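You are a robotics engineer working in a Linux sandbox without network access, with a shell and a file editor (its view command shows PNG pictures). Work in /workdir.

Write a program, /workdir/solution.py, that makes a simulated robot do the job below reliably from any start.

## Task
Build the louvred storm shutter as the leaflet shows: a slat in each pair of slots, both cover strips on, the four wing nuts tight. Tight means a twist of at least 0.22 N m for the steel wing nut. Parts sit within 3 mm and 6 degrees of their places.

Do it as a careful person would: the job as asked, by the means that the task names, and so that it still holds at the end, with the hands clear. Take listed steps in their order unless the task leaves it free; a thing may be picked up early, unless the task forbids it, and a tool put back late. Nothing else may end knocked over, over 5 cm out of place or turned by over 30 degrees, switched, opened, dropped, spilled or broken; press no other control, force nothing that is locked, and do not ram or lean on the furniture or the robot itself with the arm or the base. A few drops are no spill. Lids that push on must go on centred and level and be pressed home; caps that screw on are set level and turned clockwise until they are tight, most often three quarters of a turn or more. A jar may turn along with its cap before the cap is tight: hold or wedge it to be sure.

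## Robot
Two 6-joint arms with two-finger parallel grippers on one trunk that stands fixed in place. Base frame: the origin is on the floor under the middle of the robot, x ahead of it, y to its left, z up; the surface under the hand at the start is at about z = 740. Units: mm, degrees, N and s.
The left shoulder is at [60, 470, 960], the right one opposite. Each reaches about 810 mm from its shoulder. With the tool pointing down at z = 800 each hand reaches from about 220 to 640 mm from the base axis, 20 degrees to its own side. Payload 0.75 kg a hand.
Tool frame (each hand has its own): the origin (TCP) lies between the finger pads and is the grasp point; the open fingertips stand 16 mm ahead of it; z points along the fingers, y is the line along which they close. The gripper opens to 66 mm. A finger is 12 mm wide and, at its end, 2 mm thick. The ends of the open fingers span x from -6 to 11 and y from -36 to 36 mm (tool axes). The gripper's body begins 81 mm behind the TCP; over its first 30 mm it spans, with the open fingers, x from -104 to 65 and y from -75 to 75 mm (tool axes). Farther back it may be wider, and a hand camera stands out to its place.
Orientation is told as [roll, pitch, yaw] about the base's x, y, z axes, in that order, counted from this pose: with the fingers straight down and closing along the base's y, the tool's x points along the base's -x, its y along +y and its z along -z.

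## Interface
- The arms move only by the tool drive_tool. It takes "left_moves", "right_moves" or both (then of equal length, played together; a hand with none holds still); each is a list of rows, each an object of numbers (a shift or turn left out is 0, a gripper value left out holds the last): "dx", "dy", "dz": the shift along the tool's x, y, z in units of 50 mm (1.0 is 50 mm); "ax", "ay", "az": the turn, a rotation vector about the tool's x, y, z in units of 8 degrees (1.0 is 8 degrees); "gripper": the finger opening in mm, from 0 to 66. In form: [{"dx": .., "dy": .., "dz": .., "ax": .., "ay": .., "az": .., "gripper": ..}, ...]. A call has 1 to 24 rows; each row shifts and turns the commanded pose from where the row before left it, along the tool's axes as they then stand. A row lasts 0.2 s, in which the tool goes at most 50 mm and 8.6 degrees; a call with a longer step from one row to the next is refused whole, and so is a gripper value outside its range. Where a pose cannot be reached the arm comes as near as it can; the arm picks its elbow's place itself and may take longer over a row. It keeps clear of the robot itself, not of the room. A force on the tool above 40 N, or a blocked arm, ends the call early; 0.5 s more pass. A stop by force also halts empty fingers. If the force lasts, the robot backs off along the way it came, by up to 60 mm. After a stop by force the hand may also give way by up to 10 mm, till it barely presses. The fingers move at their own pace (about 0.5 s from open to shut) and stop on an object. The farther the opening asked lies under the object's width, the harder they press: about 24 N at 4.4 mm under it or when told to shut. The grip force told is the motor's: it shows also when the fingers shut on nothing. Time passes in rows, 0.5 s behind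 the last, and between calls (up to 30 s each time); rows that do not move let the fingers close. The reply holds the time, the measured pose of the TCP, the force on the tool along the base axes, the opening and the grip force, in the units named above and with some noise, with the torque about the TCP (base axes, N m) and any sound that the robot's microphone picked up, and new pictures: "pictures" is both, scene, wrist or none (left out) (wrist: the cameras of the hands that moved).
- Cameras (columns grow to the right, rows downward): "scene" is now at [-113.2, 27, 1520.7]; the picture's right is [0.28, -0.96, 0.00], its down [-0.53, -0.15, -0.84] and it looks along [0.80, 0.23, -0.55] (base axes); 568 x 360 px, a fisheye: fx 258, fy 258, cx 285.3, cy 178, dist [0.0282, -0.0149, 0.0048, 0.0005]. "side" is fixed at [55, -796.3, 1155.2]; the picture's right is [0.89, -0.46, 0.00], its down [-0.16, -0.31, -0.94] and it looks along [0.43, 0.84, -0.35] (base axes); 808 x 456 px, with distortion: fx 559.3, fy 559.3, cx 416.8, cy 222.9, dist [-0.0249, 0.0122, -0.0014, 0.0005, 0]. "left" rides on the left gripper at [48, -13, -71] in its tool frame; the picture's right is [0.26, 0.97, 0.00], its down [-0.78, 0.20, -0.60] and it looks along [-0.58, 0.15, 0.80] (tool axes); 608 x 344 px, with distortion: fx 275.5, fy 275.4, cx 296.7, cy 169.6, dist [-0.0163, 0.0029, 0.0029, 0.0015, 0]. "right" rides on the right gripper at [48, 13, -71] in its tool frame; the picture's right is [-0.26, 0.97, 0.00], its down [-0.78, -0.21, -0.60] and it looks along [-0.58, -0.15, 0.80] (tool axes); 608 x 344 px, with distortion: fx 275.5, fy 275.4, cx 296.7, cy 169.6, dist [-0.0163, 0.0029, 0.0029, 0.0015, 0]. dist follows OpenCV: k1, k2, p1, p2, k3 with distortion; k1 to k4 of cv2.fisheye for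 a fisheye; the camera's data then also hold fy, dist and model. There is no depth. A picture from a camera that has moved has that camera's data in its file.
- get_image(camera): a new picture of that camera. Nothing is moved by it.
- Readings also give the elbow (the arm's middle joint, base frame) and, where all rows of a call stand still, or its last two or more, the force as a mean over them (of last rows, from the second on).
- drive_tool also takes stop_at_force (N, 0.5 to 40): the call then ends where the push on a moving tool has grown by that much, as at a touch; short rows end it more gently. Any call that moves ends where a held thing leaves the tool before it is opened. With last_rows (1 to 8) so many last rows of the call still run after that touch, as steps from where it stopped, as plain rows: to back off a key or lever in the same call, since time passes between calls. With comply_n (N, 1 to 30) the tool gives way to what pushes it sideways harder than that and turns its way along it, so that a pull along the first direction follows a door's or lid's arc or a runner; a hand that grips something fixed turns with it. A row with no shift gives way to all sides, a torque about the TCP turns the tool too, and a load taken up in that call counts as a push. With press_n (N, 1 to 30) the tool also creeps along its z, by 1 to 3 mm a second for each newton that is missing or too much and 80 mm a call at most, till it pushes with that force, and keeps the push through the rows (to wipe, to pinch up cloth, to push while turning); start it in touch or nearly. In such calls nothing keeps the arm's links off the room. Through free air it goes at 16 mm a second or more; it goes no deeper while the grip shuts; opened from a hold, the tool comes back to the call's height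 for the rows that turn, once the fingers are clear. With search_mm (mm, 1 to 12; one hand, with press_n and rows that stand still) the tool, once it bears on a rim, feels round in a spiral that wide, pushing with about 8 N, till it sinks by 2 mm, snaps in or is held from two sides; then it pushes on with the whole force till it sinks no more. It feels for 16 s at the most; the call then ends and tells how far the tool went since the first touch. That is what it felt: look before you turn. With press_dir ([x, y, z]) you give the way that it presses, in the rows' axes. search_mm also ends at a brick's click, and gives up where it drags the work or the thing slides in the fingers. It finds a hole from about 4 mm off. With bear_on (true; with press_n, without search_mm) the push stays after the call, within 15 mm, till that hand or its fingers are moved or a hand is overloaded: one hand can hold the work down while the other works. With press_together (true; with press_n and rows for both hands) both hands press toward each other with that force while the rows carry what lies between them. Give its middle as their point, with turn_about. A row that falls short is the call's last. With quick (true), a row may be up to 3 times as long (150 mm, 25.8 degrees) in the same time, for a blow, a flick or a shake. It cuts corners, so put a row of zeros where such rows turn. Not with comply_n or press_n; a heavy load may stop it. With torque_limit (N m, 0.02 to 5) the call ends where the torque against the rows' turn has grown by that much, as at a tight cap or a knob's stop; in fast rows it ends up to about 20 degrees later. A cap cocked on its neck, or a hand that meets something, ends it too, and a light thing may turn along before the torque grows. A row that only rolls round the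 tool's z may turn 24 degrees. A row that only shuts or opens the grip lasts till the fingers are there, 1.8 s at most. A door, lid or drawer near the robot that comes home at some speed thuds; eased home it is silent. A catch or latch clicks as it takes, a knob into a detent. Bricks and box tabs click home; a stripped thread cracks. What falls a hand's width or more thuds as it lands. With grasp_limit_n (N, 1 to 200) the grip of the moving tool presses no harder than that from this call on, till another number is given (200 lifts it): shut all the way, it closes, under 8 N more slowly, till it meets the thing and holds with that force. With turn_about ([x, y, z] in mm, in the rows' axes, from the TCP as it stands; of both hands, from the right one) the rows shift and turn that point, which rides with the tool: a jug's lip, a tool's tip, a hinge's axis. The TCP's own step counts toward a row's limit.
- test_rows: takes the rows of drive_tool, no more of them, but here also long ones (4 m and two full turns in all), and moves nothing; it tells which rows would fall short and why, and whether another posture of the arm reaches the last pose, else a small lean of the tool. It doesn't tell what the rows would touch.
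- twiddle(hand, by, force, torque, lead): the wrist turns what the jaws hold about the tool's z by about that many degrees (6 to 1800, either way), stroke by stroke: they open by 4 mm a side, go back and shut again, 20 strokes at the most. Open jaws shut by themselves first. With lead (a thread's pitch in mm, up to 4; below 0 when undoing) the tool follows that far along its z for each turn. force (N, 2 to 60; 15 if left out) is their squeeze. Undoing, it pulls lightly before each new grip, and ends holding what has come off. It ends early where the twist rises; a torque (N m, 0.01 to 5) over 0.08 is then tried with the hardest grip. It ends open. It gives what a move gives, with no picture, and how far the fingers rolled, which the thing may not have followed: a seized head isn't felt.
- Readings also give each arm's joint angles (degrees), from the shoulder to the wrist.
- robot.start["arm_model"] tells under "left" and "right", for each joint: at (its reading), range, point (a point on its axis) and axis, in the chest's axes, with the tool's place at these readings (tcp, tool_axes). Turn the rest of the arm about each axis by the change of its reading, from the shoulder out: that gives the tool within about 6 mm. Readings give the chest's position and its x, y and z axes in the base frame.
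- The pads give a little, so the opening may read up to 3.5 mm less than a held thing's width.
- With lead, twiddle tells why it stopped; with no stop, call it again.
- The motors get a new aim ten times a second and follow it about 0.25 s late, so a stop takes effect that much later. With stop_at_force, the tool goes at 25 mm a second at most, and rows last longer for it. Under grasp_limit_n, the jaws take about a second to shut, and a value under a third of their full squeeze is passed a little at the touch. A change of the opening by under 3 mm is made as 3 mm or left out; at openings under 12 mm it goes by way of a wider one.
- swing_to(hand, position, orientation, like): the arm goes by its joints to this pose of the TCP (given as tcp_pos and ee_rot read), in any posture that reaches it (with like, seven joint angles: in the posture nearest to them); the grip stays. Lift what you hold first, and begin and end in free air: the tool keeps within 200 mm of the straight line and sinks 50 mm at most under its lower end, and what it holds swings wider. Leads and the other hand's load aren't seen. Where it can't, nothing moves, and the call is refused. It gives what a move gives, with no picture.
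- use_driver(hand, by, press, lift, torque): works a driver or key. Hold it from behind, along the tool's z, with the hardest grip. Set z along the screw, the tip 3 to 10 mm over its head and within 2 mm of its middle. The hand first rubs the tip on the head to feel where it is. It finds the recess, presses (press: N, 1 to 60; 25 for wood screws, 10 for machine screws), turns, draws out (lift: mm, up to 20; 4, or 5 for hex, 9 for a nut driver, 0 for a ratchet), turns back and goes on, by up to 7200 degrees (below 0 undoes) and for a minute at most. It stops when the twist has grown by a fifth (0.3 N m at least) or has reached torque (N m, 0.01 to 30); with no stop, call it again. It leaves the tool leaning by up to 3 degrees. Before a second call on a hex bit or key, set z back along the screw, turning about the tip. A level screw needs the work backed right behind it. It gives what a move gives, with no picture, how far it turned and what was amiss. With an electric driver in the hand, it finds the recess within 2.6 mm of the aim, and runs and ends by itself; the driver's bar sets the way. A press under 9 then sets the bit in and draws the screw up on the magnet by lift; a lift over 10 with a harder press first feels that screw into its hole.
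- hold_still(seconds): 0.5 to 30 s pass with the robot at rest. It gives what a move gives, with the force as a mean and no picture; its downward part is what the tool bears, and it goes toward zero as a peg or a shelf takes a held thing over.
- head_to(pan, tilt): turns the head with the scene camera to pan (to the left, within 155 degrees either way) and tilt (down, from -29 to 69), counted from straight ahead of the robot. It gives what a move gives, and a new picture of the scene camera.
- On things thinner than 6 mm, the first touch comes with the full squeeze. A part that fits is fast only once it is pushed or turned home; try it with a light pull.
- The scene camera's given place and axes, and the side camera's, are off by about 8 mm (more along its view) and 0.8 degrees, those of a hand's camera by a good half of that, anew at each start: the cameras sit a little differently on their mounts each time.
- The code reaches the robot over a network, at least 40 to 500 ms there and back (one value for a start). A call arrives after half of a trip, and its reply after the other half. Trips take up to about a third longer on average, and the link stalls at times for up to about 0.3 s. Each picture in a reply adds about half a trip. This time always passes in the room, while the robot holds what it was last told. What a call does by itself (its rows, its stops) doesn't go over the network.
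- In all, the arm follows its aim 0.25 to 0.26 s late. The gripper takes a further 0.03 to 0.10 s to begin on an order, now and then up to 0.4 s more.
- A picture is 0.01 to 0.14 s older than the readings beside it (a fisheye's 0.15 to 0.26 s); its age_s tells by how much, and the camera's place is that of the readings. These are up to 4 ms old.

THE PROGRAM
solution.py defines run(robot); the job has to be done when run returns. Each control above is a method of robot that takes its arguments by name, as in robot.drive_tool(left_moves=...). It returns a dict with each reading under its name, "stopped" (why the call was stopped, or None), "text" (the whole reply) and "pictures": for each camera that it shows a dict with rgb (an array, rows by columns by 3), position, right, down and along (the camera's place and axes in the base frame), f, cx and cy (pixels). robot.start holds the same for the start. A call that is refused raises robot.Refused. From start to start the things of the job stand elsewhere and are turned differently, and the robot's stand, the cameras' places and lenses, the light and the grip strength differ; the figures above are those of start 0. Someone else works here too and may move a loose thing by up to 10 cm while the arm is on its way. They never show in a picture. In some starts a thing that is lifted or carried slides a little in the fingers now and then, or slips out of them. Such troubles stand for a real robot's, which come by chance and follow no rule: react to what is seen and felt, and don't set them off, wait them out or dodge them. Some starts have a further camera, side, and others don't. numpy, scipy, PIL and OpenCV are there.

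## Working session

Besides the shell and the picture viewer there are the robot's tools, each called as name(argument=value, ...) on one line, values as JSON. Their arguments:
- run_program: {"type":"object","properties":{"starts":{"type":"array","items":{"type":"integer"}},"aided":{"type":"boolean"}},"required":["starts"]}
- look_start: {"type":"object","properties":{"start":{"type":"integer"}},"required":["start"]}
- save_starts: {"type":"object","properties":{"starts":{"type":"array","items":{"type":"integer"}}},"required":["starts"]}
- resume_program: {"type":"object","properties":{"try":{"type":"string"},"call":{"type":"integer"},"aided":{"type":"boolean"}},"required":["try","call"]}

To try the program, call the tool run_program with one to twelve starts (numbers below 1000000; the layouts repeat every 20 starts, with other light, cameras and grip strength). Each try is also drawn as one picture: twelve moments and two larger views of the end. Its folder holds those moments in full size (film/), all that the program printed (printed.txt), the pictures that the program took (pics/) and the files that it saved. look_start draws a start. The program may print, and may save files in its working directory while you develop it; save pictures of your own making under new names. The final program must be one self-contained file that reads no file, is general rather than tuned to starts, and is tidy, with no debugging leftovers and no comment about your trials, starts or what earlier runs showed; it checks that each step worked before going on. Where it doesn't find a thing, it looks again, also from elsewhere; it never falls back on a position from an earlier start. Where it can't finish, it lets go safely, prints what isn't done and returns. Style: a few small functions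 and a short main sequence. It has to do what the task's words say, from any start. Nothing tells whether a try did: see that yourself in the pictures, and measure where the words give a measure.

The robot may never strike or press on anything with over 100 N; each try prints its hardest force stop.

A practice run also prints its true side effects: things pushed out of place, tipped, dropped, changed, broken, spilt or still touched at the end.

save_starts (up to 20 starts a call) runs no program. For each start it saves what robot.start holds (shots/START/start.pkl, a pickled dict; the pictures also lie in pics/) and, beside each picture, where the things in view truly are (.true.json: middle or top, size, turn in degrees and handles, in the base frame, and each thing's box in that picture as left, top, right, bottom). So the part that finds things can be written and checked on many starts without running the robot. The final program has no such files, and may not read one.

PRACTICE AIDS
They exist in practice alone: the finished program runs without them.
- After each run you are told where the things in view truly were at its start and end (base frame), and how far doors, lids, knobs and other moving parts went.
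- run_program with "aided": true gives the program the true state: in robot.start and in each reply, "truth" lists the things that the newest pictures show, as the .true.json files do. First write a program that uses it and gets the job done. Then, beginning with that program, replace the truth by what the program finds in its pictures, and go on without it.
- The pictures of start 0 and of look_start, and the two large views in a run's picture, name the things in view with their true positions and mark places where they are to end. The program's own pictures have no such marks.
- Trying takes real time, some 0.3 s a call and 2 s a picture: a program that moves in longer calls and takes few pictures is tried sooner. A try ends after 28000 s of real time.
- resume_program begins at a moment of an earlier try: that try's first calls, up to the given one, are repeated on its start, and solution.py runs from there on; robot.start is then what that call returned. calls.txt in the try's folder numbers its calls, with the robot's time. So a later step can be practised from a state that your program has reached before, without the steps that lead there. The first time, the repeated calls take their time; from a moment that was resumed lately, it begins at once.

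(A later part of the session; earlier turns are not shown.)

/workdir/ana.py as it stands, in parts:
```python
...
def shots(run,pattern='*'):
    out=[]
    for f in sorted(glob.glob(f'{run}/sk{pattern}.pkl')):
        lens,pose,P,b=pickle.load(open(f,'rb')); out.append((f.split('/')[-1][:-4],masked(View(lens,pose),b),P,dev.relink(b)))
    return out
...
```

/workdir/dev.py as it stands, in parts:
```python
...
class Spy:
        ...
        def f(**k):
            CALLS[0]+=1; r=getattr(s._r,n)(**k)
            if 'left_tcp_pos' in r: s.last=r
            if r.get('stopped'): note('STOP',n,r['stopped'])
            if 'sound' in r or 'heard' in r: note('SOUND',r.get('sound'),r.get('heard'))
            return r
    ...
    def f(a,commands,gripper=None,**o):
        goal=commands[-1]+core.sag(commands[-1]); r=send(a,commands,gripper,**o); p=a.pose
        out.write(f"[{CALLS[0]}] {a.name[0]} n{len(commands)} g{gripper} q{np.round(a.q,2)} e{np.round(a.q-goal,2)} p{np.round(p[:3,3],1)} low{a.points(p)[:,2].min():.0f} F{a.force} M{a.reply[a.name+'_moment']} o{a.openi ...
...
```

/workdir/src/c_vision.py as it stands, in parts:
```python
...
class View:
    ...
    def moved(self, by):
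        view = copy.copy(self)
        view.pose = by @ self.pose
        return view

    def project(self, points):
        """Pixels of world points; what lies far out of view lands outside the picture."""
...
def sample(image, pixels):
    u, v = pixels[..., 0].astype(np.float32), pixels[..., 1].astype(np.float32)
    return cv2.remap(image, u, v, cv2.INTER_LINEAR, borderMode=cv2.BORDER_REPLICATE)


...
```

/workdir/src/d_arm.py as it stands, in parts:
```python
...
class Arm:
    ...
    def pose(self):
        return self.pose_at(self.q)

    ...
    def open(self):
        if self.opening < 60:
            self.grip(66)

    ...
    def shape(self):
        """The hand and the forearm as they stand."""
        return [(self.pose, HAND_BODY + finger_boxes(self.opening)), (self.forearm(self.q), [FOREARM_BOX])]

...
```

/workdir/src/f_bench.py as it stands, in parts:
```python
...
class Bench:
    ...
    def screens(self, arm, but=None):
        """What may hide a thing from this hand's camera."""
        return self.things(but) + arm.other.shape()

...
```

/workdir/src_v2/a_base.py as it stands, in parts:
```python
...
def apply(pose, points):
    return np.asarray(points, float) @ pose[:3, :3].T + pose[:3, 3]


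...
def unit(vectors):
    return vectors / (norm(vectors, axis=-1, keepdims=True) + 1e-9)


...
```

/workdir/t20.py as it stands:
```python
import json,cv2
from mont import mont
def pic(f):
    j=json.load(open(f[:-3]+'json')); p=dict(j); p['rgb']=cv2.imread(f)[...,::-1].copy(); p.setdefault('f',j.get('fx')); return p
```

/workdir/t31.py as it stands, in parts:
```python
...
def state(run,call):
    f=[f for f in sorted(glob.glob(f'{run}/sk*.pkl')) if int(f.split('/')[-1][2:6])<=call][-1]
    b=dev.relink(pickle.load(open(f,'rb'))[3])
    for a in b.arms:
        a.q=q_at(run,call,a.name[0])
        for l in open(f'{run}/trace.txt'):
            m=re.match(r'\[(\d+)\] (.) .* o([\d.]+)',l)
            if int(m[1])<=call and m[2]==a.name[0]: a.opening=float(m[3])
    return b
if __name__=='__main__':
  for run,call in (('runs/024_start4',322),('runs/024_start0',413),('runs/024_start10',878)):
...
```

```bash
cd /workdir && awk -F'[][]' '$2>=900 && $2<=919' runs/024_start2/trace.txt | cut -c1-190; for s in 2 6; do awk '/fork left 3/{c++} c>=1' runs/024_start$s/log.txt | grep "stroke\|fork\|on stud" | head -34 | cut -c1-140; done
```

```text
[901] l n2 g24 q[-41.27 52.65 55.01 34.25 26.75 154.32] e[ 0.18 0.95 -0.6 -0.26 0.18 0.42] p[ 88.6 98.1 137.2] low109 F[ 1.8 -1.9 -1.1] M[-0.03, 0.0, 0.02] o24.0
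[902] l n22 gNone q[-34.96 57.81 40.12 2.29 48.75 13.18] e[-0.24 -0.77 0.07 0.38 -0.06 0.57] p[ 92.3 132.1 121.4] low101 F[-4.6 4.1 -0.4] M[0.05, -0.07, -0.02] o24.0
[903] l n2 gNone q[-34.93 58.6 40.92 2.04 46.81 12.65] e[ 0.36 -0.82 -0.99 0.12 0.26 0.04] p[ 93.1 131.1 109.8] low90 F[-0.1 -0.3 1.8] M[0.03, 0.03, 0.06] o24.0
[904] l n1 gNone q[-35.1 58.62 40.99 2.36 46.94 12.68] e[ 0.28 -0.04 -0.92 0.16 0.38 -0.39] p[ 91.9 130.5 108.9] low89 F[-0.9 0. -0.9] M[0.01, 0.0, -0.01] o24.0
[905] l n1 gNone q[-35.13 58.53 41.17 2.31 46.61 12.81] e[-0.03 -0.07 -0.74 0.4 0.06 -0.26] p[ 91.9 129.8 109.2] low89 F[ 2.7 -2. -0.1] M[0.05, 0.02, 0.02] o24.0
[906] l n1 gNone q[-35.02 58.61 41.85 2.03 46.24 12.89] e[-0.29 -0.81 -0.06 0.21 -0.39 0.07] p[ 91. 131.3 104.1] low84 F[-0.7 0.8 0.2] M[-0.05, -0.01, 0.01] o24.0
[907] l n5 gNone q[-35.01 66.18 30.1 2.15 50.58 12.89] e[ 0.09 -0.6 -0.5 0.04 0.53 0.07] p[102.8 123.7 86.7] low67 F[-4.9 3.7 0.8] M[-0.03, -0.03, 0.02] o24.0
[908] l n1 gNone q[-35.02 65.89 30.98 2.38 49.62 12.91] e[-0.01 0.79 -0.39 0.23 -0.14 0.02] p[103.5 123.9 86. ] low66 F[ 5.8 -2.8 -1.7] M[-0.01, 0.01, 0.0] o24.0
[909] l n1 gNone q[-35.01 65.67 31.39 2.18 49.6 12.89] e[ 0. -0.21 0.4 0.26 -0.46 -0.01] p[102.5 124. 85.8] low66 F[ 3.4 -3.4 -0.3] M[0.06, 0.01, 0.05] o24.0
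[910] l n7 gNone q[-35.25 65.73 31.15 2.19 49.87 68.73] e[-0.2 -0.21 0.16 0.11 -0.04 -0.35] p[100.8 121.7 86.2] low64 F[-1.2 0.9 0.2] M[0.0, 0.02, 0.04] o24.5
[911] l n10 gNone q[-35.2 58.85 41.  2.22 46.89 17.26] e[-0.14 1.08 -0.91 0.13 0.32 0.31] p[ 90.7 129.4 106.1] low86 F[ 5. -3.5 -1.1] M[0.07, -0.02, 0.02] o24.0
[912] l n22 gNone q[ -34.96 58.34 42.04 2.13 46.15 -163.07] e[-0.24 0.53 0.08 0.21 -0.33 0.21] p[ 91.6 132. 106.3] low89 F[ 5.2 -3.6 -1.4] M[0.0, -0.01, -0.02] o24.0
[913] l n6 gNone q[ -34.95 65.33 32.15 2.34 49.12 -163.26] e[ 0.19 -1.49 1.5 0.28 -0.86 -0.24] p[102.7 125.2 85.5] low69 F[-4.8 2.8 0.5] M[0.02, -0.01, 0.02] o24.0
[914] l n1 gNone q[ -35.17 65.62 31.46 2.18 49.8 -163.28] e[ 0.21 -1.2 0.81 0.27 -0.18 -0.47] p[100.8 122.8 85.5] low69 F[-5.1 3.1 0.5] M[-0.02, -0.03, -0.01] o24.0
[915] l n1 gNone q[ -34.91 65.82 31.02 1.9 49.49 -162.82] e[-0.19 -1. 0.37 -0.27 -0.31 -0.12] p[103.8 123.7 86.7] low70 F[-3. 2.3 0.9] M[-0.01, -0.02, 0.01] o24.0
[916] l n1 gNone q[ -35.03 66.01 31.21 2.3 49.68 -163.14] e[ 0.35 -0.81 0.19 0.05 -0.29 0.13] p[102.2 124.3 82.7] low66 F[-0.5 1.1 -0.5] M[0.03, 0.0, -0.04] o24.0
[917] l n1 gNone q[ -35.15 66.31 29.81 1.86 50.23 -163.24] e[-0.11 0.3 -0.84 -0.05 0.53 -0.11] p[102.9 120.7 87.9] low71 F[ 2.1 -2.3 0.1] M[0.06, 0.01, 0.01] o24.0
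[918] l n30 gNone q[-33.79 65.75 31.46 2.37 48.54 -45.84] e[ 1.27 -0.23 0.44 0.29 -1.29 -115.04] p[113.3 135.5 86.3] low64 F[-0.6 0.1 -0.6] M[0.02, -0.07, 0.0] o24.2
[919] l n1 gNone q[-33.83 65.92 30.75 2.45 49.69 -45.29] e[ 1.55 -0.9 0.1 0.53 -0.28 -0.81] p[112.1 135.9 87.1] low65 F[-1.6 3. 4.5] M[-0.1, -0.03, 0.02] o24.0
[900] fork left 33 16.29
[910] stroke [-0.42  0.92 -0.88 -0.14 -0.13  0.07] True 72.41 0.04 [-1.2  0.9  0.2] 24.5 [-0.81 -2.11 -1.27]
[918] stroke [ 4.38  0.24 -1.99 -0.04  0.52 -0.27] False -43.26 -0.03 [-0.6  0.1 -0.6] 24.2 [-3.28 16.38 -0.48]
[1006] stroke [-1.74  2.98  3.63 -0.3  -0.11 -0.09] False 1.53 -0.02 [-2.2  0.8  0.6] 24.0 [-7.14 11.1  -4.22]
[1072] stroke [-0.77  0.35  1.13  0.03 -0.1  -0.23] False -36.43 -0.03 [ 2.4 -0.7 -1.3] 25.0 [-6.25  6.49 -2.82]
[1224] on stud [ 1.    0.65  3.06 -0.04  0.13 13.71] 64.06 66 1.0 1.0
[1224] fork left 33 2.58
[1240] stroke [ 2.95 -0.32  2.58  0.1   0.28 -0.02] True 74.11 0.04 [-2.7  2.2 -0.5] 24.0 [5.01 1.08 3.9 ]
[1251] stroke [-0.93  0.06  0.45 -0.1  -0.34 -0.01] True 74.22 0.02 [-2.3  0.1  4.3] 25.5 [-8.25 -1.36 -6.95]
[1256] stroke [-0.73 -0.11 -0.34  0.19  0.03  0.19] True 74.25 0.05 [-1.6  0.   0.9] 23.5 [-3.23 -4.33 -3.92]
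[1261] stroke [-0.65 -0.85 -0.25  0.16 -0.25  0.25] True 74.83 0.04 [-5.8  0.8  0. ] 23.2 [ -4.67 -14.13  -5.32]
[1266] stroke [-0.68 -0.19 -1.21 -0.02 -0.02  0.14] True 75.22 -0.0 [ 1.7 -2.5 -0.9] 23.2 [-2.17 -1.05 -2.76]
[1272] stroke [-0.94  0.56  0.34  0.02 -0.11  0.21] True 76.32 0.05 [-4.7  0.6  4.6] 23.5 [ -9.62 -16.18  -9.43]
[1277] stroke [-0.86 -0.15 -0.11 -0.22  0.01  0.26] True 76.32 0.01 [-1.7  1.1  0.4] 23.2 [-4.21 -0.9  -5.32]
[1290] stroke [ 1.72 -0.47 -0.52  0.04  0.27 -0.25] True 77.17 0.05 [-3.  -1.3  2.6] 23.0 [ -8.01 -18.03  -7.01]
[1299] stroke [ 4.82  1.11 -5.13 -0.2  -0.07  0.28] True 77.95 0.04 [-4.   0.7  0.1] 23.0 [ -3.64 -14.57  -3.07]
[1311] stroke [-3.59  1.68  1.56 -0.29 -0.69  0.17] True 78.37 0.04 [-4.8  0.7  2.8] 23.0 [ -9.14 -11.89  -8.68]
[1319] stroke [ 0.03  0.16 -0.34 -0.01 -0.06  0.21] True 78.37 0.03 [ 0.4 -1.1  5.8] 23.0 [-11.9   -2.98  -9.04]
[1328] stroke [ 1.14  0.04 -0.77  0.01  0.18 -0.04] True 78.53 0.08 [ 0.4 -3.8  2.6] 23.2 [ -6.25 -11.87  -5.82]
[1338] stroke [-1.18 -0.03 -0.81 -0.06 -0.27  0.02] True 78.29 0.11 [ 0.4 -3.1  7.5] 23.0 [-13.55  -9.59 -10.77]
[1350] stroke [-0.34  0.35  0.83 -0.09  0.14 -0.14] False -82.06 -0.03 [ 1.3 -0.6 -0.2] 23.5 [ 0.03  2.84 -1.47]
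[1456] stroke [-0.53 -0.49 -0.37  0.08 -0.09 -0.01] True 79.39 0.06 [-2.5  2.2 -1. ] 24.2 [-0.79  0.42 -1.97]
[1466] stroke [-1.81  0.07  1.22  0.16 -0.18 -0.16] True 79.0 0.02 [-2.4  1.6  0.4] 23.8 [-0.82 -1.16 -1.49]
[1470] stroke [-0.14 -0.02  0.52 -0.03 -0.34 -0.32] False -84.21 -0.01 [-1.7 -0.2  1.7] 24.0 [-0.98 -1.75 -0.77]
[1638] on stud [  1.31   0.45   1.82   0.16   0.24 122.97] 57.12 62 1.0 1.0
[1638] fork left 33 -120.39
[1651] stroke [-0.22  0.99  0.91 -0.03  0.22  0.26] True 79.81 0.09 [-6.   1.   0.5] 24.0 [ -2.28 -13.34  -2.39]
[1656] stroke [-0.41  0.19  0.37 -0.16  0.21 -0.04] False -133.62 -0.01 [-2.7  1.6  1.3] 24.0 [0.85 2.68 1.59]
[1788] stroke [-0.25  0.1  -0.09 -0.32 -0.05  0.36] False -112.27 -0.01 [-4.9  4.   1. ] 24.0 [-0.29  1.5  -0.56]
[1866] on stud [ 0.55 -0.22  0.79  0.12  0.04 33.51] 56.66 57 1.0 1.0
[1866] fork left 33 -153.9
[1886] stroke [ 0.1  -0.48  0.75  0.21  0.21  0.03] False -99.07 -0.02 [-1.3  1.1  1.1] 23.5 [ 1.71  6.03 -0.32]
[1999] stroke [ 0.65  1.21  0.05  0.04  0.09 -0.1 ] False -93.77 -0.05 [-1.3  1.9 -0.1] 24.0 [-0.04  5.03  0.08]
[2112] stroke [-0.33 -0.22  0.02  0.05 -0.1  -0.15] False -102.35 0.06 [-0.9  0.2  0.3] 24.0 [-1.76 -0.8  -1.11]
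[889] fork left 31 -74.35
[905] stroke [ 0.81  1.12  0.85  0.03  0.07 -0.05] True 77.58 0.1 [-1.  -1.2  1.1] 24.7 [-2.06 -4.08 -1.23]
[911] stroke [-0.41 -0.44  0.01  0.1  -0.15  0.15] True 77.57 0.06 [-2.9  1.5 -0.7] 24.1 [-5.53 -3.87 -6.56]
[922] stroke [-0.39 -0.44 -0.73  0.16  0.02  0.01] True 77.6 0.1 [-3.5 -0.1  3.5] 23.6 [ -8.15 -13.06  -8.11]
[932] stroke [-0.41  1.01 -0.   -0.13  0.13 -0.05] True 77.21 0.07 [-1.8 -0.6  2.7] 23.8 [-10.06  -3.79  -9.43]
[936] stroke [-0.39  0.56  1.25 -0.31  0.04 -0.08] False -43.06 -0.07 [-2.8  3.1  2.8] 23.9 [  4.87 -11.78   1.3 ]
[1082] on stud [ 0.3  -0.25  2.06  0.14  0.01 68.54] 62.14 60 0.87 0.95
[1082] fork left 31 -142.89
[1098] stroke [-0.32  0.86 -0.18  0.16  0.3   0.04] True 73.15 0.03 [-2.6  2.   0.7] 23.8 [-5.68 -5.3  -4.59]
[1103] stroke [ 1.02 -0.17 -0.17 -0.09  0.06 -0.02] True 72.84 0.06 [ 1.  -1.7  0.4] 24.3 [-0.64 -2.94  0.79]
[1113] stroke [-0.8  -0.38 -0.34 -0.06 -0.16 -0.3 ] True 73.13 0.11 [-4.   2.   3.1] 23.6 [-4.44 -7.28 -3.54]
[1122] stroke [ 0.05 -0.12  0.15  0.03  0.09  0.17] True 73.12 0.07 [-2.  -2.   0.9] 24.1 [-4.32 -7.66 -4.22]
[1128] stroke [-0.94 -0.89  0.46  0.11 -0.15  0.05] True 73.35 0.09 [-4.4 -0.9  7.5] 24.1 [ -9.22 -10.87  -9.66]
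[1138] stroke [ 0.09 -0.02  0.56 -0.08 -0.01 -0.03] True 73.24 0.04 [ 0.8 -1.6  4. ] 23.2 [-9.04 -4.62 -8.61]
[1148] stroke [ 1.84 -1.65 -3.03  0.35  0.36 -0.  ] False -32.13 -0.03 [ 1.4 -0.8  0.1] 23.8 [-6.15 12.06 -2.75]
[1233] stroke [-0.28  0.56 -0.72 -0.12 -0.12 -0.01] True 79.24 0.01 [-2.2  2.9 -0.8] 23.9 [ 1.59  0.96 -1.27]
[1239] stroke [ 0.61 -0.78 -0.19  0.27  0.16  0.14] True 78.83 0.05 [-3.2  2.7  2.1] 23.2 [-9.29 -3.46 -9.46]
[1250] stroke [-2.67  0.73  0.46 -0.55 -0.94  0.12] True 78.88 0.09 [ 0.  -3.1  5.5] 23.0 [ -8.72 -10.32 -10.77]
[1261] stroke [-2.77  1.19  2.19 -0.07 -0.26  0.04] True 78.52 0.07 [ 2.3 -2.9  4.3] 23.0 [-11.42  -1.83 -10.82]
[1271] stroke [ 3.71  3.33 -1.35 -0.05  0.42  0.24] False -6.37 -0.05 [-0.9  1.4  2. ] 23.6 [  3.25 -22.68  -0.55]
[1337] stroke [-0.38 -0.55 -0.73 -0.16 -0.09 -0.86] False -60.66 -0.01 [-1.7  0.5 -0.1] 23.9 [  0.03 -13.99  -1.05]
[1433] stroke [ 0.7  -0.05  0.5   0.06  0.02 -0.31] False -79.58 -0.02 [ 0.5 -0.4  5.3] 24.5 [-0.65 -4.16 -0.41]
[1538] stroke [ 2.3  -0.11 -1.39  0.32  0.01 -0.05] False -54.25 -0.01 [-3.2  4.2  1.8] 24.5 [ 1.93 -4.5  -2.72]
[1554] on stud [ 0.24 -0.9   3.23 -0.01 -0.13 94.54] 58.53 60 1.0 1.0
[1619] on stud [-1.02  0.05  1.1  -0.05 -0.13 -0.09] 59.63 53 0.94 0.96
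[1619] fork left 31 122.65
[1630] stroke [ 0.39  1.53  1.38 -0.18  0.13 -0.02] True 78.22 0.05 [-2.   1.3 -0.6] 24.1 [2.24 1.79 0.5 ]
[1646] stroke [ 3.61 -1.94 -3.36  0.31  0.38  0.02] True 78.04 0.1 [-4.4  4.  -2.1] 24.5 [ 1.71  0.76 -0.26]
[1651] stroke [ 0.55 -0.2   0.58 -0.12 -0.03  0.12] True 77.88 0.1 [-5.2  2.2 -1.7] 24.3 [-1.2  -2.33 -2.33]
[1657] stroke [-0.4  -0.83 -0.5  -0.07 -0.   -0.02] True 78.45 0.11 [-7.   1.5  2.4] 24.1 [ -7.32 -18.73  -8.21]
[1667] stroke [ 7.19  2.14 -5.45 -0.17  0.64 -0.09] False -93.55 -0.01 [-4.9  3.2  6.5] 22.1 [-0.31 -3.07 -5.07]
[1760] on stud [-0.66  0.08  0.28 -0.17 -0.1  67.69] 57.41 61 0.97 0.98
[1760] fork left 31 54.96
[1774] stroke [ 3.25 -4.18 -3.37  0.68  0.47  0.01] True 75.78 0.03 [ 1.7 -3.2  4. ] 24.3 [ -0.35 -17.61   1.14]
```

```bash
cd /workdir && export OMP_NUM_THREADS=1 OPENBLAS_NUM_THREADS=1 && cat > t33.py <<'EOF'
# collects pairs of views of held nuts
from ana import *
def pairs(runs,word='hold wing'):
    for run in runs:
        files=sorted(glob.glob(run+'/sk*.pkl')); calls=[int(f.split('/')[-1][2:6]) for f in files]
        for l in open(run+'/log.txt'):
            if word in l:
                n=int(l[1:l.index(']')]); i=max(k for k,c in enumerate(calls) if c==n)
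                (n1,v1,P1,b1),(n2,v2,P2,b2)=[shots(run,f.split('/')[-1][2:-4])[0] for f in files[i-1:i+1]]
                a1,a2=[[a for a in b.arms if a.load][0] for b in (b1,b2)]
                yield run[-2:]+n2,[v1.moved(a2.pose@inv(a1.pose)),v2],P2[0],b2,a2
if __name__=='__main__':
    data=list(pairs([f'runs/024_start{s}' for s in (1,2,3,5,6,7,8,11)])); ims=[]
    keep=[(n,[(v.lens,v.pose,v.covered) for v in vs],P,b.screens(a.other),a.held,a.shape()) for n,vs,P,b,a in data]
    pickle.dump(keep,open('nutholds.pkl','wb'))
    for name,views,P,b,arm in data:
        fit=NUT.fit(views,P,(2,1,2,1,2,1),(6,4,2.5,2),b.screens(arm.other),about=inv(arm.held))
        if fit.share<0.75: continue
        for v in views:
            eye=unit(apply(inv(fit.pose),v.pose[:3,3]))
            if abs(eye[1])>0.78:
                x,z=np.meshgrid(np.arange(-24,24,.1),np.arange(24,-8,-.1))
                im=sample(v.lens['rgb'],v.project(apply(fit.pose,np.stack([x,x*0+1.75*np.sign(eye[1]),z],-1))))[...,::-1].copy()
                im[40::50,::4]=(0,0,255); im[::4,40::50]=(0,0,255); ims.append(im)
    print(len(ims)); ims=ims[:9]
    while len(ims)%3: ims.append(ims[0]*0)
    cv2.imwrite('v/a.png',np.vstack([np.hstack(ims[i:i+3]) for i in range(0,len(ims),3)]))
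EOF
python t33.py
```

```text
9
```

View /workdir/v/a.png

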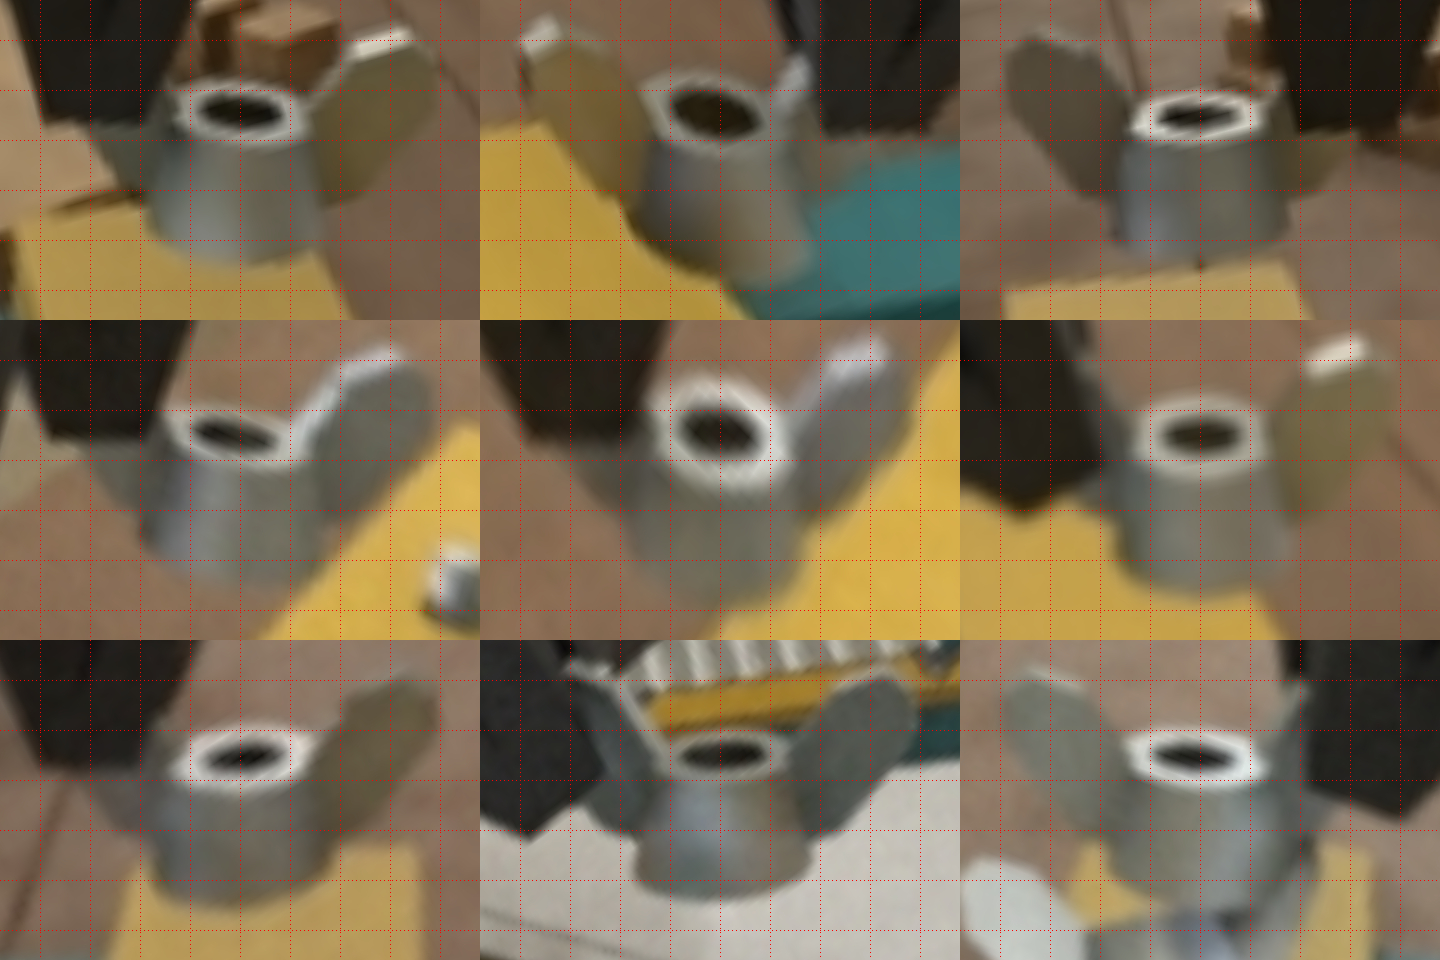

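```bash
cd /workdir && wc -l src/*.py dev.py solution.py && cat src/a_base.py src/b_parts.py
```

```text
   87 src/a_base.py
   64 src/b_parts.py
  214 src/c_vision.py
  246 src/d_arm.py
  113 src/e_calib.py
  195 src/f_bench.py
  220 src/g_handling.py
  209 src/h_steps.py
   25 src/z_main.py
   72 dev.py
   16 solution.py
 1461 total
import copy
import functools
import itertools
from collections import namedtuple

import cv2
import numpy as np
from numpy.linalg import inv, norm
from scipy.optimize import least_squares


class Failed(Exception):
    """A step did not work."""


# ---------------------------------------------------------------- geometry

X, Y, Z = np.eye(3)


def shift(x=0.0, y=0.0, z=0.0):
    pose = np.eye(4)
    pose[:3, 3] = x, y, z
    return pose


def turn(vector):
    """The pose that turns by a rotation vector, in degrees."""
    pose = np.eye(4)
    pose[:3, :3] = cv2.Rodrigues(np.radians(np.asarray(vector, float)))[0]
    return pose


def twist(six):
    return shift(*six[:3]) @ turn(six[3:])


def untwist(pose):
    """The shift and the rotation vector of a pose."""
    r = pose[:3, :3]
    sine = np.array([r[2, 1] - r[1, 2], r[0, 2] - r[2, 0], r[1, 0] - r[0, 1]]) / 2
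    angle = np.arctan2(norm(sine), (np.trace(r) - 1) / 2)
    vector = sine / np.sinc(angle / np.pi) if angle < 3 else cv2.Rodrigues(r.copy())[0].ravel()
    return np.r_[pose[:3, 3], np.degrees(vector)]


def apply(pose, points):
    return np.asarray(points, float) @ pose[:3, :3].T + pose[:3, 3]


def between(a, b, part):
    return a @ twist(untwist(inv(a) @ b) * part)


def unit(vectors):
    return vectors / (norm(vectors, axis=-1, keepdims=True) + 1e-9)


def heading(vector):
    return np.degrees(np.arctan2(vector[1], vector[0]))


def wrap(angle, period=360):
    return (angle + period / 2) % period - period / 2


def grid(low, high, step):
    axes = [np.linspace(a, b, int(np.ceil((b - a) / step)) + 1) for a, b in zip(low, high)]
    return np.stack(np.meshgrid(*axes, indexing="ij"), -1).reshape(-1, len(axes))


def cloud(boxes, step=16):
    return np.concatenate([grid(low, high, step) for low, high in boxes])


def gap(points, things):
    """The least distance from points to things, each a pose and its boxes (low corner, high corner)."""
    least = np.inf
    for pose, boxes in things:
        local = apply(inv(pose), points)
        for low, high in boxes:
            least = min(least, np.square(np.maximum(low - local, local - high).clip(0)).sum(1).min())
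    return np.sqrt(least)


DOWN = turn(180 * Y)
RANDOM = np.random.default_rng(0)


# ---------------------------------------------------------------- the parts
# The world's origin lies on the table under the middle of the shutter frame: x ahead, y to the left, z up.

TABLE = 740
FRAME_TOP = 43.3
FRAME_BARS = [((90, -184, 0), (126, 184, FRAME_TOP)), ((-126, -184, 0), (-90, 184, FRAME_TOP)),
              ((-126, 158, 0), (126, 184, FRAME_TOP)), ((-126, -184, 0), (126, -158, FRAME_TOP))]
NUT_HALF = np.array([((3.5, -5, 0), (7, 5, 12)), ((-5, 3.5, 0), (5, 7, 12)), ((7, -2, 8), (19, 2, 13)), ((14, -2, 13), (18, 2, 19))])
NUT_BOXES = [*NUT_HALF, *np.sort(NUT_HALF * (-1, -1, 1), axis=1)]
SLOTS = [126 - 36 * i for i in range(8)]
STRIP_TOP, STUD_TOP = 55.3, 63.5
STUDS = [(108, 120), (108, -120), (-108, 120), (-108, -120)]
LEAFLET_BOXES = [((0.46 * z - 8, -216, z), (210, 216, z + 35)) for z in range(0, 280, 35)]
BEHIND_THE_FRAME = (shift(185) @ turn(25 * Y), [((0, -280, 0), (200, 280, 320))])
TEAL, WHITE, YELLOW, STEEL = (-1, 0.6, 0.4), (0.3, 0.3, 0.4), (0.5, 0.5, -1), (-0.5, 0, 1)


def frame_edges():
    top, edges = FRAME_TOP, []
    for s in (1, -1):
        edges += [((126 * s, -184, top), (126 * s, 184, top), Z, s * X), ((-126, 184 * s, top), (126, 184 * s, top), Z, s * Y),
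                  ((126 * s, -140, 0), (126 * s, 140, 0), -Z, s * X), ((-80, 184 * s, 0), (80, 184 * s, 0), -Z, s * Y),
                  ((-90, 158.1 * s, top), (90, 158.1 * s, top), Z, -s * Y), ((-90, 158.1 * s, 0), (90, 158.1 * s, 0), -Z, -s * Y),
                  ((90 * s, -158, 0), (90 * s, 158, 0), -Z, -s * X)]
        tooth = 158
        for y in SLOTS:
            left, right = y - 12.7, y - 25.6
            edges += [((90 * s, tooth, top), (90 * s, left, top), Z, -s * X),
                      ((100.2 * s, left, top), (100.2 * s, right, top), Z, -s * X),
                      ((90 * s, left, top), (100.2 * s, left, top), Z, -Y)]
            tooth = right
    return edges


def box_edges(low, high):
    edges = []
    for axis in range(3):
        i, j = (axis + 1) % 3, (axis + 2) % 3
        for side_i, side_j in ((1, 1), (1, -1), (-1, 1), (-1, -1)):
            first, second = side_i * np.eye(3)[i], side_j * np.eye(3)[j]
            start = np.where(first + second > 0, high, low)
            edges.append((start, np.where(np.eye(3)[axis], high, start), first, second))
    return edges


def ring_edges(middle, radius, angles=range(0, 360, 30)):
    """The rim of a level disc or, with a radius below zero, of a hole."""
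    rays = [turn(angle * Z)[:3, :2].T for angle in angles]
    return [(middle + radius * out - along, middle + radius * out + along, Z, out) for out, along in rays]


def strip_edges():
    return box_edges((-184, -18, 0), (184, 18, 12)) + ring_edges(12 * Z + 120 * X, -4.6) + ring_edges(12 * Z - 120 * X, -4.6)


def nut_edges():
    edges = ring_edges(12 * Z, -4.15) + ring_edges(12 * Z, 7.2, [a + b for a in (0, 180) for b in range(30, 151, 15)])
    for s in (1, -1):
        ridge = np.array([(7.5 * s, 0, 13.2), (11 * s, 0, 17.7), (16 * s, 0, 20), (19 * s, 0, 18)])
        edges += [(a + 2 * out, b + 2 * out, np.cross(b - a, s * Y), out) for a, b in zip(ridge, ridge[1:]) for out in (Y, -Y)]
        edges += [(ridge[-1] - 2 * Y, ridge[-1] + 2 * Y, Z + 0.6 * s * X, s * X)]
    return edges
```

```bash
cd /workdir && cat src/c_vision.py
```

```text
# ---------------------------------------------------------------- pictures

# A fitted pose; how many edge points bear it out, their share along the part's worse axis and in all; how firmly they fix it.
Fit = namedtuple("Fit", "pose hits share overall information")
Match = namedtuple("Match", "points indices pixels normals weights")


class View:
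    """A picture, with the pose of its camera in the world."""

    def __init__(self, picture, pose):
        self.lens, self.pose = picture, pose
        self.rgb = cv2.GaussianBlur(picture["rgb"].astype(np.float32), (0, 0), 0.7)
        self.height, self.width = self.rgb.shape[:2]
        soft = cv2.GaussianBlur(self.rgb, (0, 0), 1.2)
        most, least = soft.max(2), soft.min(2)
        black = ((most < 85) & (most - least < 0.3 * most + 2)).astype(np.uint8)
        block = np.ones((5, 5))
        self.covered = cv2.dilate(cv2.morphologyEx(black, cv2.MORPH_OPEN, block), block)

    def moved(self, by):
        view = copy.copy(self)
        view.pose = by @ self.pose
        return view

    def project(self, points):
        """Pixels of world points; what lies far out of view lands outside the picture."""
        p, lens, k = apply(inv(self.pose), points), self.lens, self.lens["dist"]
        x, y = (p[..., i] / np.maximum(p[..., 2], 1e-3) for i in (0, 1))
        r2 = x * x + y * y + 1e-12
        if lens["model"] == "fisheye":
            t = np.arctan(np.sqrt(r2))
            gain = t * (1 + k[0] * t**2 + k[1] * t**4 + k[2] * t**6 + k[3] * t**8) / np.sqrt(r2)
            u, v = x * gain, y * gain
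        else:
            near = r2 < 4
            r2 = np.minimum(r2, 4)
            gain = 1 + k[0] * r2 + k[1] * r2**2 + k[4] * r2**3
            u = x * gain + near * (2 * k[2] * x * y + k[3] * (r2 + 2 * x * x))
            v = y * gain + near * (2 * k[3] * x * y + k[2] * (r2 + 2 * y * y))
        return np.stack([u * lens["f"] + lens["cx"], v * lens["fy"] + lens["cy"]], -1).clip(-5e3, 5e3)

    def inside(self, pixels, margin=3):
        return np.all((pixels > margin) & (pixels < np.array([self.width, self.height]) - 1 - margin), -1)

    def shows(self, point):
        pixel = self.project(point)
        return self.inside(pixel) and not self.covered[int(pixel[1]), int(pixel[0])]

    def outline(self, things, scale=1.0):
        """The shape of things, each a pose and its boxes, in the picture shrunk by scale."""
        mask = np.zeros((round(self.height * scale), round(self.width * scale)), np.uint8)
        for pose, boxes in things:
            for low, high in boxes:
                points = apply(pose, grid(low, high, 10))
                local = apply(inv(self.pose), points)
                points = points[(local[:, 2] > 3) & (abs(local[:, :2]).max(1) < 2 * local[:, 2])]
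                if len(points) > 2:
                    corners = np.round(((self.project(points) + 0.5) * scale - 0.5) * 16).astype(np.int32)
                    cv2.fillConvexPoly(mask, cv2.convexHull(corners), 1, cv2.LINE_8, 4)
        return mask

    def against_table(self):
        """How much bluer and how much brighter than the brown table each pixel is, as logarithms."""
        red, green, blue = np.moveaxis(np.log(self.rgb + 5), 2, 0)
        brown = (self.covered == 0) & (blue < red - 0.2) & (green < red - 0.15)
        return [image - (np.median(image[brown]) if brown.any() else 0) for image in (blue - red, green)]


def sample(image, pixels):
    u, v = pixels[..., 0].astype(np.float32), pixels[..., 1].astype(np.float32)
    return cv2.remap(image, u, v, cv2.INTER_LINEAR, borderMode=cv2.BORDER_REPLICATE)


def told_pose(picture):
    """The camera's pose in the base frame, as the picture tells it."""
    u, _, vt = np.linalg.svd(np.c_[picture["right"], picture["down"], picture["along"]])
    pose = shift(*picture["position"])
    pose[:3, :3] = u @ vt
    return pose


def hidden(eye, points, boxes):
    """Which points a box (low corner, high corner) hides from the eye."""
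    ray = points - eye + 1e-9
    low, high = np.moveaxis(np.array(boxes, float), 1, 0)[:, :, None]
    a, b = (low + 0.8 - eye) / ray, (high - 0.8 - eye) / ray
    enter, leave = np.minimum(a, b).max(2), np.maximum(a, b).min(2)
    return ((enter < leave) & (enter < 1) & (enter > 0)).any(0)


class Model:
    """A part as points on its edges, each with the edge's direction and the normals of its two faces; radius rounds the edges."""

    def __init__(self, edges, boxes, colour, step=4, radius=0):
        rows = []
        for a, b, *normals in np.array(edges, float):
            length = norm(b - a)
            count = max(1, round(length / step))
            trim = min(2.0, 0.3 * length) / length
            parts = np.linspace(trim, 1 - trim, count) if count > 1 else [0.5]
            rows += [[a + (b - a) * t, (b - a) / length, *unit(np.array(normals))] for t in parts]
        self.points, self.along, self.first, self.second = np.moveaxis(np.array(rows), 1, 0)
        self.crosswise = abs(self.along[:, 0]) < 0.7
        self.boxes, self.colour, self.radius = boxes, np.array(colour, np.float32), radius

    def visible(self, view, pose, screens=()):
        """Which edge points are in view, where they show on the part, and the direction that leads into their brighter face."""
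        eye = apply(inv(pose), view.pose[:3, 3])
        sight = unit(eye - self.points)
        facing = np.array([(sight * n).sum(1) for n in (self.first, self.second)])
        points = self.points + self.radius * (unit(abs(facing[1:].T) * self.first + abs(facing[:1].T) * self.second) - self.first - self.second)
        world = apply(pose, points)
        seen = (facing.max(0) > 0.1) & view.inside(view.project(world))
        for screen_pose, boxes in [(pose, self.boxes), *screens]:
            seen[seen] = ~hidden(apply(inv(screen_pose), view.pose[:3, 3]), apply(inv(screen_pose), world[seen]), boxes)
        light = np.where(facing > 0.03, [self.first @ pose[2, :3], self.second @ pose[2, :3]], -9)
        seen &= abs(light[0] - light[1]) > 0.3
        first_wins = (light[0] > light[1])[:, None]
        own, other = np.where(first_wins, self.first, self.second), np.where(first_wins, self.second, self.first)
        return seen, points, own * (own * other).sum(1, keepdims=True) - other

    def insight(self, eye):
        """How much each edge point moves across the line of sight as the part shifts and turns, mm for mm."""
        sight = eye - self.points
        across = np.cross(sight, self.along) / np.square(sight).sum(1, keepdims=True)
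        levers = np.sqrt(np.square(self.points).mean(0).sum() - np.square(self.points).mean(0))
        return np.c_[across, np.cross(self.points, across) / levers]

    def match(self, view, pose, reach, screens=()):
        """The edge points in view, each with its index and the pixel, normal and weight of an edge within reach pixels."""
        seen, points, inward = self.visible(view, pose, screens)
        points = points[seen]
        if not len(points):
            return Match(points, np.zeros(0, int), points[:, :2], points[:, :2], np.zeros(0))
        pixels = view.project(apply(pose, points))
        along = unit(view.project(apply(pose, points + 0.3 * self.along[seen])) - pixels)
        normal = along[:, ::-1] * [-1, 1]
        normal *= np.sign(((view.project(apply(pose, points + 0.3 * inward[seen])) - pixels) * normal).sum(1))[:, None]
        steps = np.arange(-reach - 1, reach + 1.01, 0.5)
        line = pixels[:, None] + steps[:, None] * normal[:, None]
        profile = sum(sample(view.rgb, line + k * along[:, None]) for k in (-1, 0, 1)) / 3
        slope, steps = profile[:, 2:] - profile[:, :-2], steps[1:-1]
        strength = np.minimum(norm(slope, axis=2), 6 * slope @ self.colour).clip(0)
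        covered = sample(view.covered, line)[:, 1:-1] > 0
        peak = (strength >= np.roll(strength, 1, 1)) & (strength > np.roll(strength, -1, 1)) & (strength > 3) & ~covered
        peak[:, [0, -1]] = False
        score = np.sqrt(strength) * peak * np.exp(-0.5 * (steps / reach) ** 2)
        row, best = np.arange(len(points)), score.argmax(1).clip(1, len(steps) - 2)
        a, b, c = (strength[row, best + k] for k in (-1, 0, 1))
        offset = steps[best] + 0.5 * np.clip(0.5 * (a - c) / np.minimum(a - 2 * b + c, -1e-6), -0.5, 0.5)
        weight, free = np.minimum(b / 12, 1) * (score[row, best] > 0), ~covered[:, len(steps) // 2]
        return Match(points[free], np.flatnonzero(seen)[free], (pixels + offset[:, None] * normal)[free], normal[free], weight[free])

    def fit(self, views, pose, spread, reaches=(12, 8, 5, 3, 2.5), screens=(), about=np.eye(4), nudge=np.zeros(6)):
        """The pose that lays the edges on the pictures; spread is how far each freedom of the frame about may be off."""
        prior, moved = 1 / np.square(np.asarray(spread, float) + 1e-4), twist(nudge)
        start, back = pose @ about, inv(about)
        for reach in reaches:
            matches = [self.match(view, start @ moved @ back, reach, screens) for view in views]
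            index, weight = np.concatenate([m.indices for m in matches]), np.concatenate([m.weights for m in matches])

            def misfit(by):
                return np.concatenate([((v.project(apply(start @ by @ back, m.points)) - m.pixels) * m.normals).sum(1) for v, m in zip(views, matches)])

            error = misfit(moved)
            slopes = np.stack([(misfit(moved @ twist(0.01 * e)) - error) / 0.01 for e in np.eye(6)], 1)
            for _ in range(3):
                weighted = slopes.T * weight / (1 + (4 * error / reach) ** 2) ** 2
                information = weighted @ slopes
                pull = weighted @ error + prior * untwist(moved)
                moved = moved @ twist(-np.linalg.solve(information + np.diag(prior), pull))
                error = misfit(moved)
        pixels_per_mm = max(view.lens["f"] / norm(view.pose[:3, 3] - pose[:3, 3]) for view in views)
        hit, crosswise = (abs(error) < 0.8 + 0.5 * pixels_per_mm) & (weight > 0), self.crosswise[index]
        share = min(hit[crosswise == way].sum() / max((crosswise == way).sum(), 10) for way in set(self.crosswise))
        return Fit(start @ moved @ back, hit.sum(), share, hit.sum() / max(len(hit), 20), information)

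    def search(self, views, pose, spread, tries=12, **options):
        """The best of fits that begin here and there within the spread."""
        nudges = np.random.default_rng(0).normal(size=(tries, 6)) * spread
        best = self.fit(views, pose, spread, **options)
        for nudge in nudges:
            if best.share > 0.85:
                break
            best = max(best, self.fit(views, pose, spread, nudge=nudge, **options), key=lambda fit: fit.hits * (fit.share + 0.2))
        return best


def mosaic(views, images, low, high, z, step):
    """Images of the views laid on the level plane z, rows along x and columns along y; near views count most."""
    x, y = np.meshgrid(np.arange(low[0], high[0], step), np.arange(low[1], high[1], step), indexing="ij")
    places, total, weights = np.stack([x, y, np.full(x.shape, z)], -1), 0, 1e-6
    for view, image in zip(views, images):
        pixels = view.project(places)
        weight = view.inside(pixels, 0) * (sample(view.covered, pixels) == 0) * (300 / norm(places - view.pose[:3, 3], axis=2)) ** 4
        total, weights = total + weight * sample(np.float32(image), pixels), weights + weight
    return np.float32(total / weights)


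def best_places(image, template, angles):
    """The peaks (score, row and column, angle) at which the template covers the image, the best first."""
    size, best, turned = int(np.hypot(*template.shape)) | 1, np.full(image.shape, -1e9), np.zeros(image.shape)
    for angle in angles:
        matrix = cv2.getRotationMatrix2D(((template.shape[1] - 1) / 2, (template.shape[0] - 1) / 2), float(angle), 1)
        matrix[:, 2] += (size - np.array(template.shape[::-1])) / 2
        cover = cv2.filter2D(image, -1, cv2.warpAffine(template, matrix, (size, size)), borderType=cv2.BORDER_CONSTANT)
        turned[cover > best] = angle
        best = np.maximum(best, cover)
    peaks = np.argwhere(best >= cv2.dilate(best, np.ones((13, 13))))
    found = [(best[tuple(p)] / template.clip(0).sum(), p, turned[tuple(p)]) for p in peaks]
    return sorted(found, key=lambda peak: -peak[0])
```

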